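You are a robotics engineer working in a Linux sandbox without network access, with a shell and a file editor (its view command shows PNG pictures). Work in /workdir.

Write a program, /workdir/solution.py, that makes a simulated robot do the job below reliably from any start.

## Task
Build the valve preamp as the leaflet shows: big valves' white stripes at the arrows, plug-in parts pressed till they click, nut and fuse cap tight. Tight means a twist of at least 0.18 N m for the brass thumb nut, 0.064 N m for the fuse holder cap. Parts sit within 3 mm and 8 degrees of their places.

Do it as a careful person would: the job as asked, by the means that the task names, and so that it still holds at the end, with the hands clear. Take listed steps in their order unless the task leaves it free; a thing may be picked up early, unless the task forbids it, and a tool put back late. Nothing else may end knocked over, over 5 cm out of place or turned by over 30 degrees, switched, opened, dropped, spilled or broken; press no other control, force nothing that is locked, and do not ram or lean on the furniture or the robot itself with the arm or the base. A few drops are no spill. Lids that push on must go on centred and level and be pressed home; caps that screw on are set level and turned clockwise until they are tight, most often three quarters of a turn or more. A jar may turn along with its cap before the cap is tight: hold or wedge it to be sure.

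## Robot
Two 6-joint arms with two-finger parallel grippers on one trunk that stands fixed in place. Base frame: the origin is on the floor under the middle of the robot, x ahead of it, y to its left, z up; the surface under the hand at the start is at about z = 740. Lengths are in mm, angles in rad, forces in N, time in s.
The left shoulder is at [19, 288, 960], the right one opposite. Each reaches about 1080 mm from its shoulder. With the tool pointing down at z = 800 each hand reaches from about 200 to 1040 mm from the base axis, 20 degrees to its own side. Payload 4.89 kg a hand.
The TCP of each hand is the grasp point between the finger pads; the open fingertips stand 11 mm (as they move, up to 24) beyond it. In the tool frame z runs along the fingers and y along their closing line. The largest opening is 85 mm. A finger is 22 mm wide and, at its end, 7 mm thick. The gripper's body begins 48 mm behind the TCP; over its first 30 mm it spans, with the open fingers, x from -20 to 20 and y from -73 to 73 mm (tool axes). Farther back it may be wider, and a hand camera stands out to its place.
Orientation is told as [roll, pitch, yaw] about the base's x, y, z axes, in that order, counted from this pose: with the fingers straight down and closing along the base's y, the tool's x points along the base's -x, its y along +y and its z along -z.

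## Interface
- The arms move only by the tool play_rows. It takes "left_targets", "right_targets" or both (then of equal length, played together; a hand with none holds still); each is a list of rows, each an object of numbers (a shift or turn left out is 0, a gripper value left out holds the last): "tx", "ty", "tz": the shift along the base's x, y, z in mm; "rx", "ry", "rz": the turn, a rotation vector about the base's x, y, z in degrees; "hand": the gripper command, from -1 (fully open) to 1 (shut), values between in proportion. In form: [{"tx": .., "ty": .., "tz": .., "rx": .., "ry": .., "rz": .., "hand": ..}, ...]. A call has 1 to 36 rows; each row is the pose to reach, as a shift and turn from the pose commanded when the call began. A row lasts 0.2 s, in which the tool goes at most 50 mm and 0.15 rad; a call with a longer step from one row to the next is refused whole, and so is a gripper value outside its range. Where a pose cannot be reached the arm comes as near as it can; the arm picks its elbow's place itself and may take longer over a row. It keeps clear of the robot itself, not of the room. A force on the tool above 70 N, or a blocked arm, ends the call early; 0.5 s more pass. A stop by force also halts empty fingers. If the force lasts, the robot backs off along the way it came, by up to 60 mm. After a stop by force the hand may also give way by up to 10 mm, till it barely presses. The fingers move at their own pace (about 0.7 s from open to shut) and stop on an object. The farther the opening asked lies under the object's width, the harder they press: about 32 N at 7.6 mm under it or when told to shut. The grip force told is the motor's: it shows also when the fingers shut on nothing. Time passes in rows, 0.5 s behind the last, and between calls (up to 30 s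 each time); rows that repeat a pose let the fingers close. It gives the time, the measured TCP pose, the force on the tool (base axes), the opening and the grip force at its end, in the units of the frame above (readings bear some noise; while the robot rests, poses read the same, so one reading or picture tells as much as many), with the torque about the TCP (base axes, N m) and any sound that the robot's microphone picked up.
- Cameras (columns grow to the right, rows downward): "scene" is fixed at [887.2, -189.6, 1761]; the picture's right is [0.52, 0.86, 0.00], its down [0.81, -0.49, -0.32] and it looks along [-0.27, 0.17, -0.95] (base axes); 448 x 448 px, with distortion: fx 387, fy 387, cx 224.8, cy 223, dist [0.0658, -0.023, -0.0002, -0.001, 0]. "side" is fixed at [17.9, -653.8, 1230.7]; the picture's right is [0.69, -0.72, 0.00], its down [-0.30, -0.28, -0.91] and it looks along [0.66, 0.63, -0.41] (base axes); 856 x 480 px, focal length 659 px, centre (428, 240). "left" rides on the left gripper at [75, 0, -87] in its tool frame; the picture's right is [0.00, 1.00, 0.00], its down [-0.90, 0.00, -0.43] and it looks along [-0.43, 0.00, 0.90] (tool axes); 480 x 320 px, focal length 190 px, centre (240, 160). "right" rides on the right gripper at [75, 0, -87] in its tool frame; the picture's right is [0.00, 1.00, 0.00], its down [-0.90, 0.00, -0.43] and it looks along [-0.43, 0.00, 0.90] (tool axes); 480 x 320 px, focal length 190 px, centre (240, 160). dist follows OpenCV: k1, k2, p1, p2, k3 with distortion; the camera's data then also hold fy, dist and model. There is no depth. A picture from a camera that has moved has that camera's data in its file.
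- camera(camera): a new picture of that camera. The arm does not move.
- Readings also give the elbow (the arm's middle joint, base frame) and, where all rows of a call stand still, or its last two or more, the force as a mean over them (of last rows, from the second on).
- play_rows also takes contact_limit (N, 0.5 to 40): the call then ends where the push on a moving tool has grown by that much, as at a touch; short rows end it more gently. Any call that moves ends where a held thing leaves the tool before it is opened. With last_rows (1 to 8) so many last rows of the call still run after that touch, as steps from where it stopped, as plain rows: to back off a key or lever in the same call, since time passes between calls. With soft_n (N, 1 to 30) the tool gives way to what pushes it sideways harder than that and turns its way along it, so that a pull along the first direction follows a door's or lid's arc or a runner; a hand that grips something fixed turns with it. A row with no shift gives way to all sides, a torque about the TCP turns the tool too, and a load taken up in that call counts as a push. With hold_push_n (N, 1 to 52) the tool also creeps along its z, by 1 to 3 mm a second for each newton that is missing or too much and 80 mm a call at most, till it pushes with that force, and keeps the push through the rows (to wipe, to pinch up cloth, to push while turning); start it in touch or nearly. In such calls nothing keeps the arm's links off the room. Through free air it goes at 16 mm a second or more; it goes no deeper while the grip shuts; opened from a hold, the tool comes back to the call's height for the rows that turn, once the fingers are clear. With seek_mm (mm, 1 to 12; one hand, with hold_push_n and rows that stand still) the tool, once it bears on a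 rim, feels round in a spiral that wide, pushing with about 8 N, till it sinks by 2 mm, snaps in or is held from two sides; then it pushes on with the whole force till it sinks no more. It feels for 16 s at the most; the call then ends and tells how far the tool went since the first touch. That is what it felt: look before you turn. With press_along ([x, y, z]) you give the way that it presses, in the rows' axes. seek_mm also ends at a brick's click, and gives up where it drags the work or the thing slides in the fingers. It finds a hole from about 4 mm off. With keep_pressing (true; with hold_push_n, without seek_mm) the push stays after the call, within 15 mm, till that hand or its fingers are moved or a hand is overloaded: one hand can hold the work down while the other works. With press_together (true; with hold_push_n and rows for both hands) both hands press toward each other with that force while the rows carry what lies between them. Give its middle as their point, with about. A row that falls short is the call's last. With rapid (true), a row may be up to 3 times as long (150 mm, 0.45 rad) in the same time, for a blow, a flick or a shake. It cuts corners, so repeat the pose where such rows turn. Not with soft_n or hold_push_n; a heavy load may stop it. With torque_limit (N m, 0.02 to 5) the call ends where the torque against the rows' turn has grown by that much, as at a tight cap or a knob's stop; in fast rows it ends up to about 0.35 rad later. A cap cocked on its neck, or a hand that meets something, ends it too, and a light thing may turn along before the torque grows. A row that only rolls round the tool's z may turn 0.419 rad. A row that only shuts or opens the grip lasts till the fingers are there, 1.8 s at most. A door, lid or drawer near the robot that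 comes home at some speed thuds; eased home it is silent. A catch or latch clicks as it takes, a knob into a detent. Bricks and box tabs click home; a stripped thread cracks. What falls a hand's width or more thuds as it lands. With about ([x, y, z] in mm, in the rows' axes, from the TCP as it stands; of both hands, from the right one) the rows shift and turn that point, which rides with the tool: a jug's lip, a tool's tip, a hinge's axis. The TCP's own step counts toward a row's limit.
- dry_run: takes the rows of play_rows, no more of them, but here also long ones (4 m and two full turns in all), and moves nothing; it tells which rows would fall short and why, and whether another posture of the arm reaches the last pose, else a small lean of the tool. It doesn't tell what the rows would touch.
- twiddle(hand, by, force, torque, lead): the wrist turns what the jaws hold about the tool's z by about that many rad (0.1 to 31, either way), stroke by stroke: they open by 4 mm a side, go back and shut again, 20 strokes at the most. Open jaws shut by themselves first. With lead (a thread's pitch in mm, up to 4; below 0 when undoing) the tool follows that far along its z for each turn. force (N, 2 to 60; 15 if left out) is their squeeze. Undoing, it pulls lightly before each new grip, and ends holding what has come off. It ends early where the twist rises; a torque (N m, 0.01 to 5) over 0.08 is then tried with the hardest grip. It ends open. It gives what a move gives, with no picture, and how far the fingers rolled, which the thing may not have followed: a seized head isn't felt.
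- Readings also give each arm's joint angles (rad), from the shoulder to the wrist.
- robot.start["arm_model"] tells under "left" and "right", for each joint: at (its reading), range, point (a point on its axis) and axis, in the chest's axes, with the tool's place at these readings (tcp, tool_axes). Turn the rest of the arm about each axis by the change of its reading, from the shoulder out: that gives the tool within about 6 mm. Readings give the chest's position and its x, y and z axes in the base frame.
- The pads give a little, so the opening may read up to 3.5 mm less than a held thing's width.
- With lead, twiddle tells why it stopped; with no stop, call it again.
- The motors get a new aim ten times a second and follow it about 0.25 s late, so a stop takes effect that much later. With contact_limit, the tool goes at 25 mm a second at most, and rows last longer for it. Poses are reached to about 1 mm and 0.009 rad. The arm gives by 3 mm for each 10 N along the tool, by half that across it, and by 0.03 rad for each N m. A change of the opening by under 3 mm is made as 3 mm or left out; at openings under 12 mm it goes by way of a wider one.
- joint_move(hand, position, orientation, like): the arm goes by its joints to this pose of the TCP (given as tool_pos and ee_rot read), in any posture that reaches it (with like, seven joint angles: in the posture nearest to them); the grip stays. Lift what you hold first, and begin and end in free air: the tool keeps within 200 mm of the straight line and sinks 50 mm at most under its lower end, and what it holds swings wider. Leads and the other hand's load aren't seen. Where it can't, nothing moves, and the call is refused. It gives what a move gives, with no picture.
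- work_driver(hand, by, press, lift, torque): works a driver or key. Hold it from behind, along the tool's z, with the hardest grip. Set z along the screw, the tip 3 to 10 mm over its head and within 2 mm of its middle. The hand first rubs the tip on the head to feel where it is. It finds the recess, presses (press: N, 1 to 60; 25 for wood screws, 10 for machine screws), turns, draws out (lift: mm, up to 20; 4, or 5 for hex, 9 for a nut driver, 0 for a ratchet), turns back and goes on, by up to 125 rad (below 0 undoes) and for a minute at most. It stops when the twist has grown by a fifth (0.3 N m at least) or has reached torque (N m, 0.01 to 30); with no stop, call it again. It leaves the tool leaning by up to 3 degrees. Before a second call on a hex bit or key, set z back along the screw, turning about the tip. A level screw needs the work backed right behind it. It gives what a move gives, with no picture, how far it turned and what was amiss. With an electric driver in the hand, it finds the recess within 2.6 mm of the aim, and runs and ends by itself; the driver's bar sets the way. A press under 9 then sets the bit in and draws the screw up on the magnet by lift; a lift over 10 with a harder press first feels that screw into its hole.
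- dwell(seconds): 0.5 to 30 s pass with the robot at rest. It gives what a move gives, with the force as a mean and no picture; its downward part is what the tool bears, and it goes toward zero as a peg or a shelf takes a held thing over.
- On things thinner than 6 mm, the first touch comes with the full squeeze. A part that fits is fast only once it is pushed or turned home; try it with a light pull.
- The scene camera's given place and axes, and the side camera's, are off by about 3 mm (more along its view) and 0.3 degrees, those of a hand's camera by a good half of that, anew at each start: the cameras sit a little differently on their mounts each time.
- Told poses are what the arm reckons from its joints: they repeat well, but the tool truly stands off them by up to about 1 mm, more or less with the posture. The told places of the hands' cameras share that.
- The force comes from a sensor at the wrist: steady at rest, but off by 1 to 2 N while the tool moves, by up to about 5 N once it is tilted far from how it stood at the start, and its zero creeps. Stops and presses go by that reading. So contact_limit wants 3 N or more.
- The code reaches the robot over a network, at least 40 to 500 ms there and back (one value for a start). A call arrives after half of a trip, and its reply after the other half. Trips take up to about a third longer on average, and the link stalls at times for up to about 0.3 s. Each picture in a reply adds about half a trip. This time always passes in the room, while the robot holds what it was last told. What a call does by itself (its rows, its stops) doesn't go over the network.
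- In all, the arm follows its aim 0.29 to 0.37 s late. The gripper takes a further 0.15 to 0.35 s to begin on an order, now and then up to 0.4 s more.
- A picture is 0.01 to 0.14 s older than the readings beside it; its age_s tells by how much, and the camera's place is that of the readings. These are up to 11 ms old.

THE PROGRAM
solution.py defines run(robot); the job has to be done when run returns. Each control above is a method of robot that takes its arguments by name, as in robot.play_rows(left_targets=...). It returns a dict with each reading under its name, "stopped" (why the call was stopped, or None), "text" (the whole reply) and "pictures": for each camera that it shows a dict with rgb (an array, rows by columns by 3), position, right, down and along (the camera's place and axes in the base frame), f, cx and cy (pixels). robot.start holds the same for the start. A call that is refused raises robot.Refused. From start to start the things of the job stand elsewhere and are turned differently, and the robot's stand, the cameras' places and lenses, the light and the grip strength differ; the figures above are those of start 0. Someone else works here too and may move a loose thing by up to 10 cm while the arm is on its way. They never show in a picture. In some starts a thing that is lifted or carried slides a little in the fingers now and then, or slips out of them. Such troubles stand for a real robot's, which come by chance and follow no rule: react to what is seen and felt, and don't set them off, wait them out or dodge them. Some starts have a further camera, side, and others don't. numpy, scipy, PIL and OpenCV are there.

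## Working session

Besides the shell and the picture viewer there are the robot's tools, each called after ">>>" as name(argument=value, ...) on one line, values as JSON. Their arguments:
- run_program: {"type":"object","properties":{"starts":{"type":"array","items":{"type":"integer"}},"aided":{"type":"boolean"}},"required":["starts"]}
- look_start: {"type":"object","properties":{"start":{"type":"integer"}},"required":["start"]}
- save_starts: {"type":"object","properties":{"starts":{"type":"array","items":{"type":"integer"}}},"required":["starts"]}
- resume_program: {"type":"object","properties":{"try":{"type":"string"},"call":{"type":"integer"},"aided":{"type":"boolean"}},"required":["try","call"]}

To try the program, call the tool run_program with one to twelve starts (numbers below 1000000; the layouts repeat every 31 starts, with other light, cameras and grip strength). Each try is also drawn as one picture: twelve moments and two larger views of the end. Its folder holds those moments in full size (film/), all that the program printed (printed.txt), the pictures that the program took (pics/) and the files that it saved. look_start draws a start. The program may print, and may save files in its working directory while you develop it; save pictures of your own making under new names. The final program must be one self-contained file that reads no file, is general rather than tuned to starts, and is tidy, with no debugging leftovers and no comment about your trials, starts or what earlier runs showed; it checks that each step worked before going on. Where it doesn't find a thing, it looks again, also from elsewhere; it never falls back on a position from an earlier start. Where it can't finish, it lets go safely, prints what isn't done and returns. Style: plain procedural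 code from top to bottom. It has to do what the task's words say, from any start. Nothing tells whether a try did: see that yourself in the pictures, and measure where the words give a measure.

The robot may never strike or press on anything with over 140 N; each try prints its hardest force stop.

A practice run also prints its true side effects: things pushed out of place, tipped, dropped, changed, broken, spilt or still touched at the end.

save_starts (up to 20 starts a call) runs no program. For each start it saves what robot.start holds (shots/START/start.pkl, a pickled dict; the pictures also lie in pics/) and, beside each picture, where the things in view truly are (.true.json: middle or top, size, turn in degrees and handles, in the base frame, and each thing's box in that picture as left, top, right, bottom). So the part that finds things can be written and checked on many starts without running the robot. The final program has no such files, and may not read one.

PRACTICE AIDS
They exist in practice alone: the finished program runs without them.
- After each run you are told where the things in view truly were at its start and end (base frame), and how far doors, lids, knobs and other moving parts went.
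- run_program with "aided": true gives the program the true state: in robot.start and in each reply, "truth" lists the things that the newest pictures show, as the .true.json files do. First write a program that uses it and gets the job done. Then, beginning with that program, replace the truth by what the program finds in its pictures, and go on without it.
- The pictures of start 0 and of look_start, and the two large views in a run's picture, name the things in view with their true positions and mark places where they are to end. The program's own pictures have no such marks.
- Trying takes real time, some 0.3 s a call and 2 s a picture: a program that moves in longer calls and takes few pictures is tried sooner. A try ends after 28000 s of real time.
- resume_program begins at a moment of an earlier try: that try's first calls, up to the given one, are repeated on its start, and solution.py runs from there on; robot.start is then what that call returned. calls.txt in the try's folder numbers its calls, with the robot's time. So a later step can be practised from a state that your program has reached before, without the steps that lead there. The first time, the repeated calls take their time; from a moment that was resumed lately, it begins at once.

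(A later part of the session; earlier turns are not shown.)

```bash
cd /workdir && cat dev/fake.py | head -70; cat dev/detall.sh; cd dev && (time python3 fake.py 62 63 > /workdir/tmp/fake_before.txt 2>&1); tail -15 /workdir/tmp/fake_before.txt | cut -c1-200
```

```text
# kinematic stand-in robot: catches code errors, reach problems and modelled collisions
from off import *
import traceback
np.set_printoptions(precision=1,suppress=True,linewidth=170)
class Fake:
    Refused=ValueError
    def __init__(s,start):
        s.start=start; s.r={k:v for k,v in start.items() if k not in('pictures','truth')}; s.r['stopped']=None; s.t=0; s.w={h:0 for h in HANDS}; s.strokes=0; s.notes=[]; s.skip=None
    def note(s,m):
        who='/'.join([f.name for f in traceback.extract_stack() if f.filename.endswith('sol.py') and f.name not in('play','move','shift_by','install','<listcomp>')][-3:])
        m='%s[%s] %s'%(s.step,who,m)
        if not s.notes or s.notes[-1].split('|')[0]!=m.split('|')[0]: s.notes.append(m)
    def play_rows(s,**kw):
        r=dict(s.r,stopped=None,text=''); R={h:kw[h+'_targets'] for h in HANDS if h+'_targets' in kw}; n=len(next(iter(R.values())))
        assert 1<=n<=36,n
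        P={h:tool_pose(h) for h in HANDS}; P0=dict(P); J={h:joints_of(h) for h in HANDS}; k=3 if kw.get('rapid') else 1
        cloud=obstacles(s.skip) if hasattr(cell,'leaflet') else None; s.t+=.5+.1
        for i in range(n):
            dt=.2
            for h in R:
                w=R[h][i]; p=P0[h][0]+[w['tx'],w['ty'],w['tz']]; rot=turn(np.radians([w['rx'],w['ry'],w['rz']]))@P0[h][1]
                a=turn_between(P[h][1],rot); roll=norm(np.cross(a,rot[:,2]))<.01
                if norm(p-P[h][0])>50*k or norm(a)>max(.15*k,.419*roll): s.note('REFUSED| step %.0f %.2f'%(norm(p-P[h][0]),norm(a)))
                if 'contact_limit' in kw: dt=max(dt,norm(p-P[h][0])/25)
                j,ok=inverse(h,p,rot)
                if not ok and norm(forward(h,j)[0]-p)>2: s.note('unreachable %s| %s %s'%(h,p,np.degrees(j)))
                elif np.abs(j-J[h]).max()>1.2: s.note('joint jump %s| %s -> %s'%(h,np.degrees(J[h]),np.degrees(j)))
                J[h]=j; P[h]=p,rot
                if 'hand' in w: r[h+'_gripper_width']=max((1-w['hand'])*42.5,s.w[h] if w['hand']>.99 else 0); dt+=.8*(n==1)
                if cloud is not None:
                    room=room_for(p,rot,gripper_blocks(r[h+'_gripper_width']),cloud)
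                    if room<0 and not s.quiet: s.note('hits %s| %.0f at %s'%(h,room,p))
            if norm(P['left'][0]-P['right'][0])<330:
                pts=np.concatenate([block_surface(b,6) for b in gripper_blocks(r['left_gripper_width'])[:-2]])@P['left'][1].T+P['left'][0]
                room=room_for(*P['right'],gripper_blocks(r['right_gripper_width']),pts)
                if room<2: s.note('hands meet| %.0f'%room)
            s.t+=dt
        for h in R:
            r[h+'_tool_pos']=P[h][0]; r[h+'_ee_rot']=Rotation.from_matrix(P[h][1]@TOOL_DOWN.T).as_euler('xyz'); r[h+'_joint angles']=np.insert(J[h],2,0)
        if kw.get('hold_push_n',0)>15: r['text']='heard: snap'
        if 'torque_limit' in kw:
            s.strokes+=1
            if s.strokes>7: r['stopped']='the torque grew'; r[h+'_torque']=[0,0,s.strokes*.3]
        s.r=r; return r
    def dry_run(s,**kw): s.t+=.2; return dict(text='every row is in reach')
    def twiddle(s,**kw): s.t+=45; return dict(s.r,stopped='the twist at the wrist rose to the torque asked for')
    def camera(s,camera): s.t+=.8; return dict(pictures={camera:s.start['pictures'][camera]})
orig=dict(vars(sol))
def close_on(hand,part,grip):
    cell.robot.w[hand]=grip.width; cell.robot.skip=part; cell.robot.quiet=False; orig['close_on'](hand,part,grip); cell.robot.quiet=False
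def put_down(h): cell.robot.note('put_down'); r=orig['put_down'](h); return r
sol.put_down=put_down
def take_upright(hand,kind,*a): cell.robot.w[hand]=GRIPS[kind][0]; orig['take_upright'](hand,kind,*a)
def tighten(*a): cell.robot.quiet=True; orig['tighten'](*a); cell.robot.quiet=False
def refine(part,views,*a,**k):
    return changed(part,found=.9,slack=np.zeros(3))
sol.close_on=close_on; sol.take_upright=take_upright; sol.refine=refine; sol.tighten=tighten
sol.update_parts=lambda *a:None; sol.weigh_colours=lambda v:None; sol.colour_score=lambda *a:[1]; sol.relocate_chassis=lambda *a:True
sol.right_way_round=lambda p,v:p; sol.stripe_in_turn=lambda p,v:frame(p.axis)@heading(cell.dice.uniform(0,7)); sol.stripe_in_front=lambda p,v,f:turn(UP*cell.dice.uniform(-.3,.3))@f
if os.path.exists('/workdir/dev/fake_more.py'): exec(open('/workdir/dev/fake_more.py').read())
for d in [f[:-8] for f in sorted(glob.glob('/workdir/runs/0*/det.pkl'))]:
    if d.split('start')[-1] not in sys.argv[1:] or '013_' in d: continue
    st=pickle.load(open(d+'/start.pkl','rb')); boot(st); b=pickle.load(open(d+'/bench.pkl','rb')); cell.mount=b['mount']; cell.chassis=b['chassis']; cell.mat=b['mat']
    P,cell.leaflet,cell.grey,cell.table=pickle.load(open(d+'/det.pkl','rb')); cell.loose=list(P); [setattr(p,'missed',False) for p in P]; F=cell.robot=Fake(st); F.quiet=False; t=time.time()
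    F.step='secure'; secure_parts()
    for kind,site in STEPS:
        F.step=kind
        try: install(kind,site,False)
        except Trouble as e: F.note('TROUBLE '+str(e)); cell.held.clear()
    print(d[-3:],'sim %.0f real %.0f'%(F.t,time.time()-t)); print('\n'.join('   '+n for n in F.notes),flush=True)
export OMP_NUM_THREADS=1 OPENBLAS_NUM_THREADS=1
L=($(ls -d ../runs/01[0-9]*/bench.pkl | sed 's/.*start\([0-9]*\).*/\1/' | sort -nu)); n=$((${#L[@]}/2))
python3 det.py ${L[@]:0:$n} > ../tmp/a.txt 2>&1 &  sleep 2; python3 det.py ${L[@]:$n} > ../tmp/b.txt 2>&1; wait; cat ../tmp/a.txt ../tmp/b.txt
t62 sim 1085 real 83
   pad[seat/lower/feel_towards] hits left| -3 at [704.6  91.  815. ]
   disc[seat/lower/feel_towards] hits left| -1 at [704.6  91.  848.2]
t63 sim 1068 real 80
   pad[seat/lower/feel_towards] hits left| -3 at [507.7  39.4 815. ]
   disc[seat/lower/feel_towards] hits left| -1 at [507.7  39.4 848.2]
real	2m44.125s
user	2m42.675s
sys	0m1.314s
```

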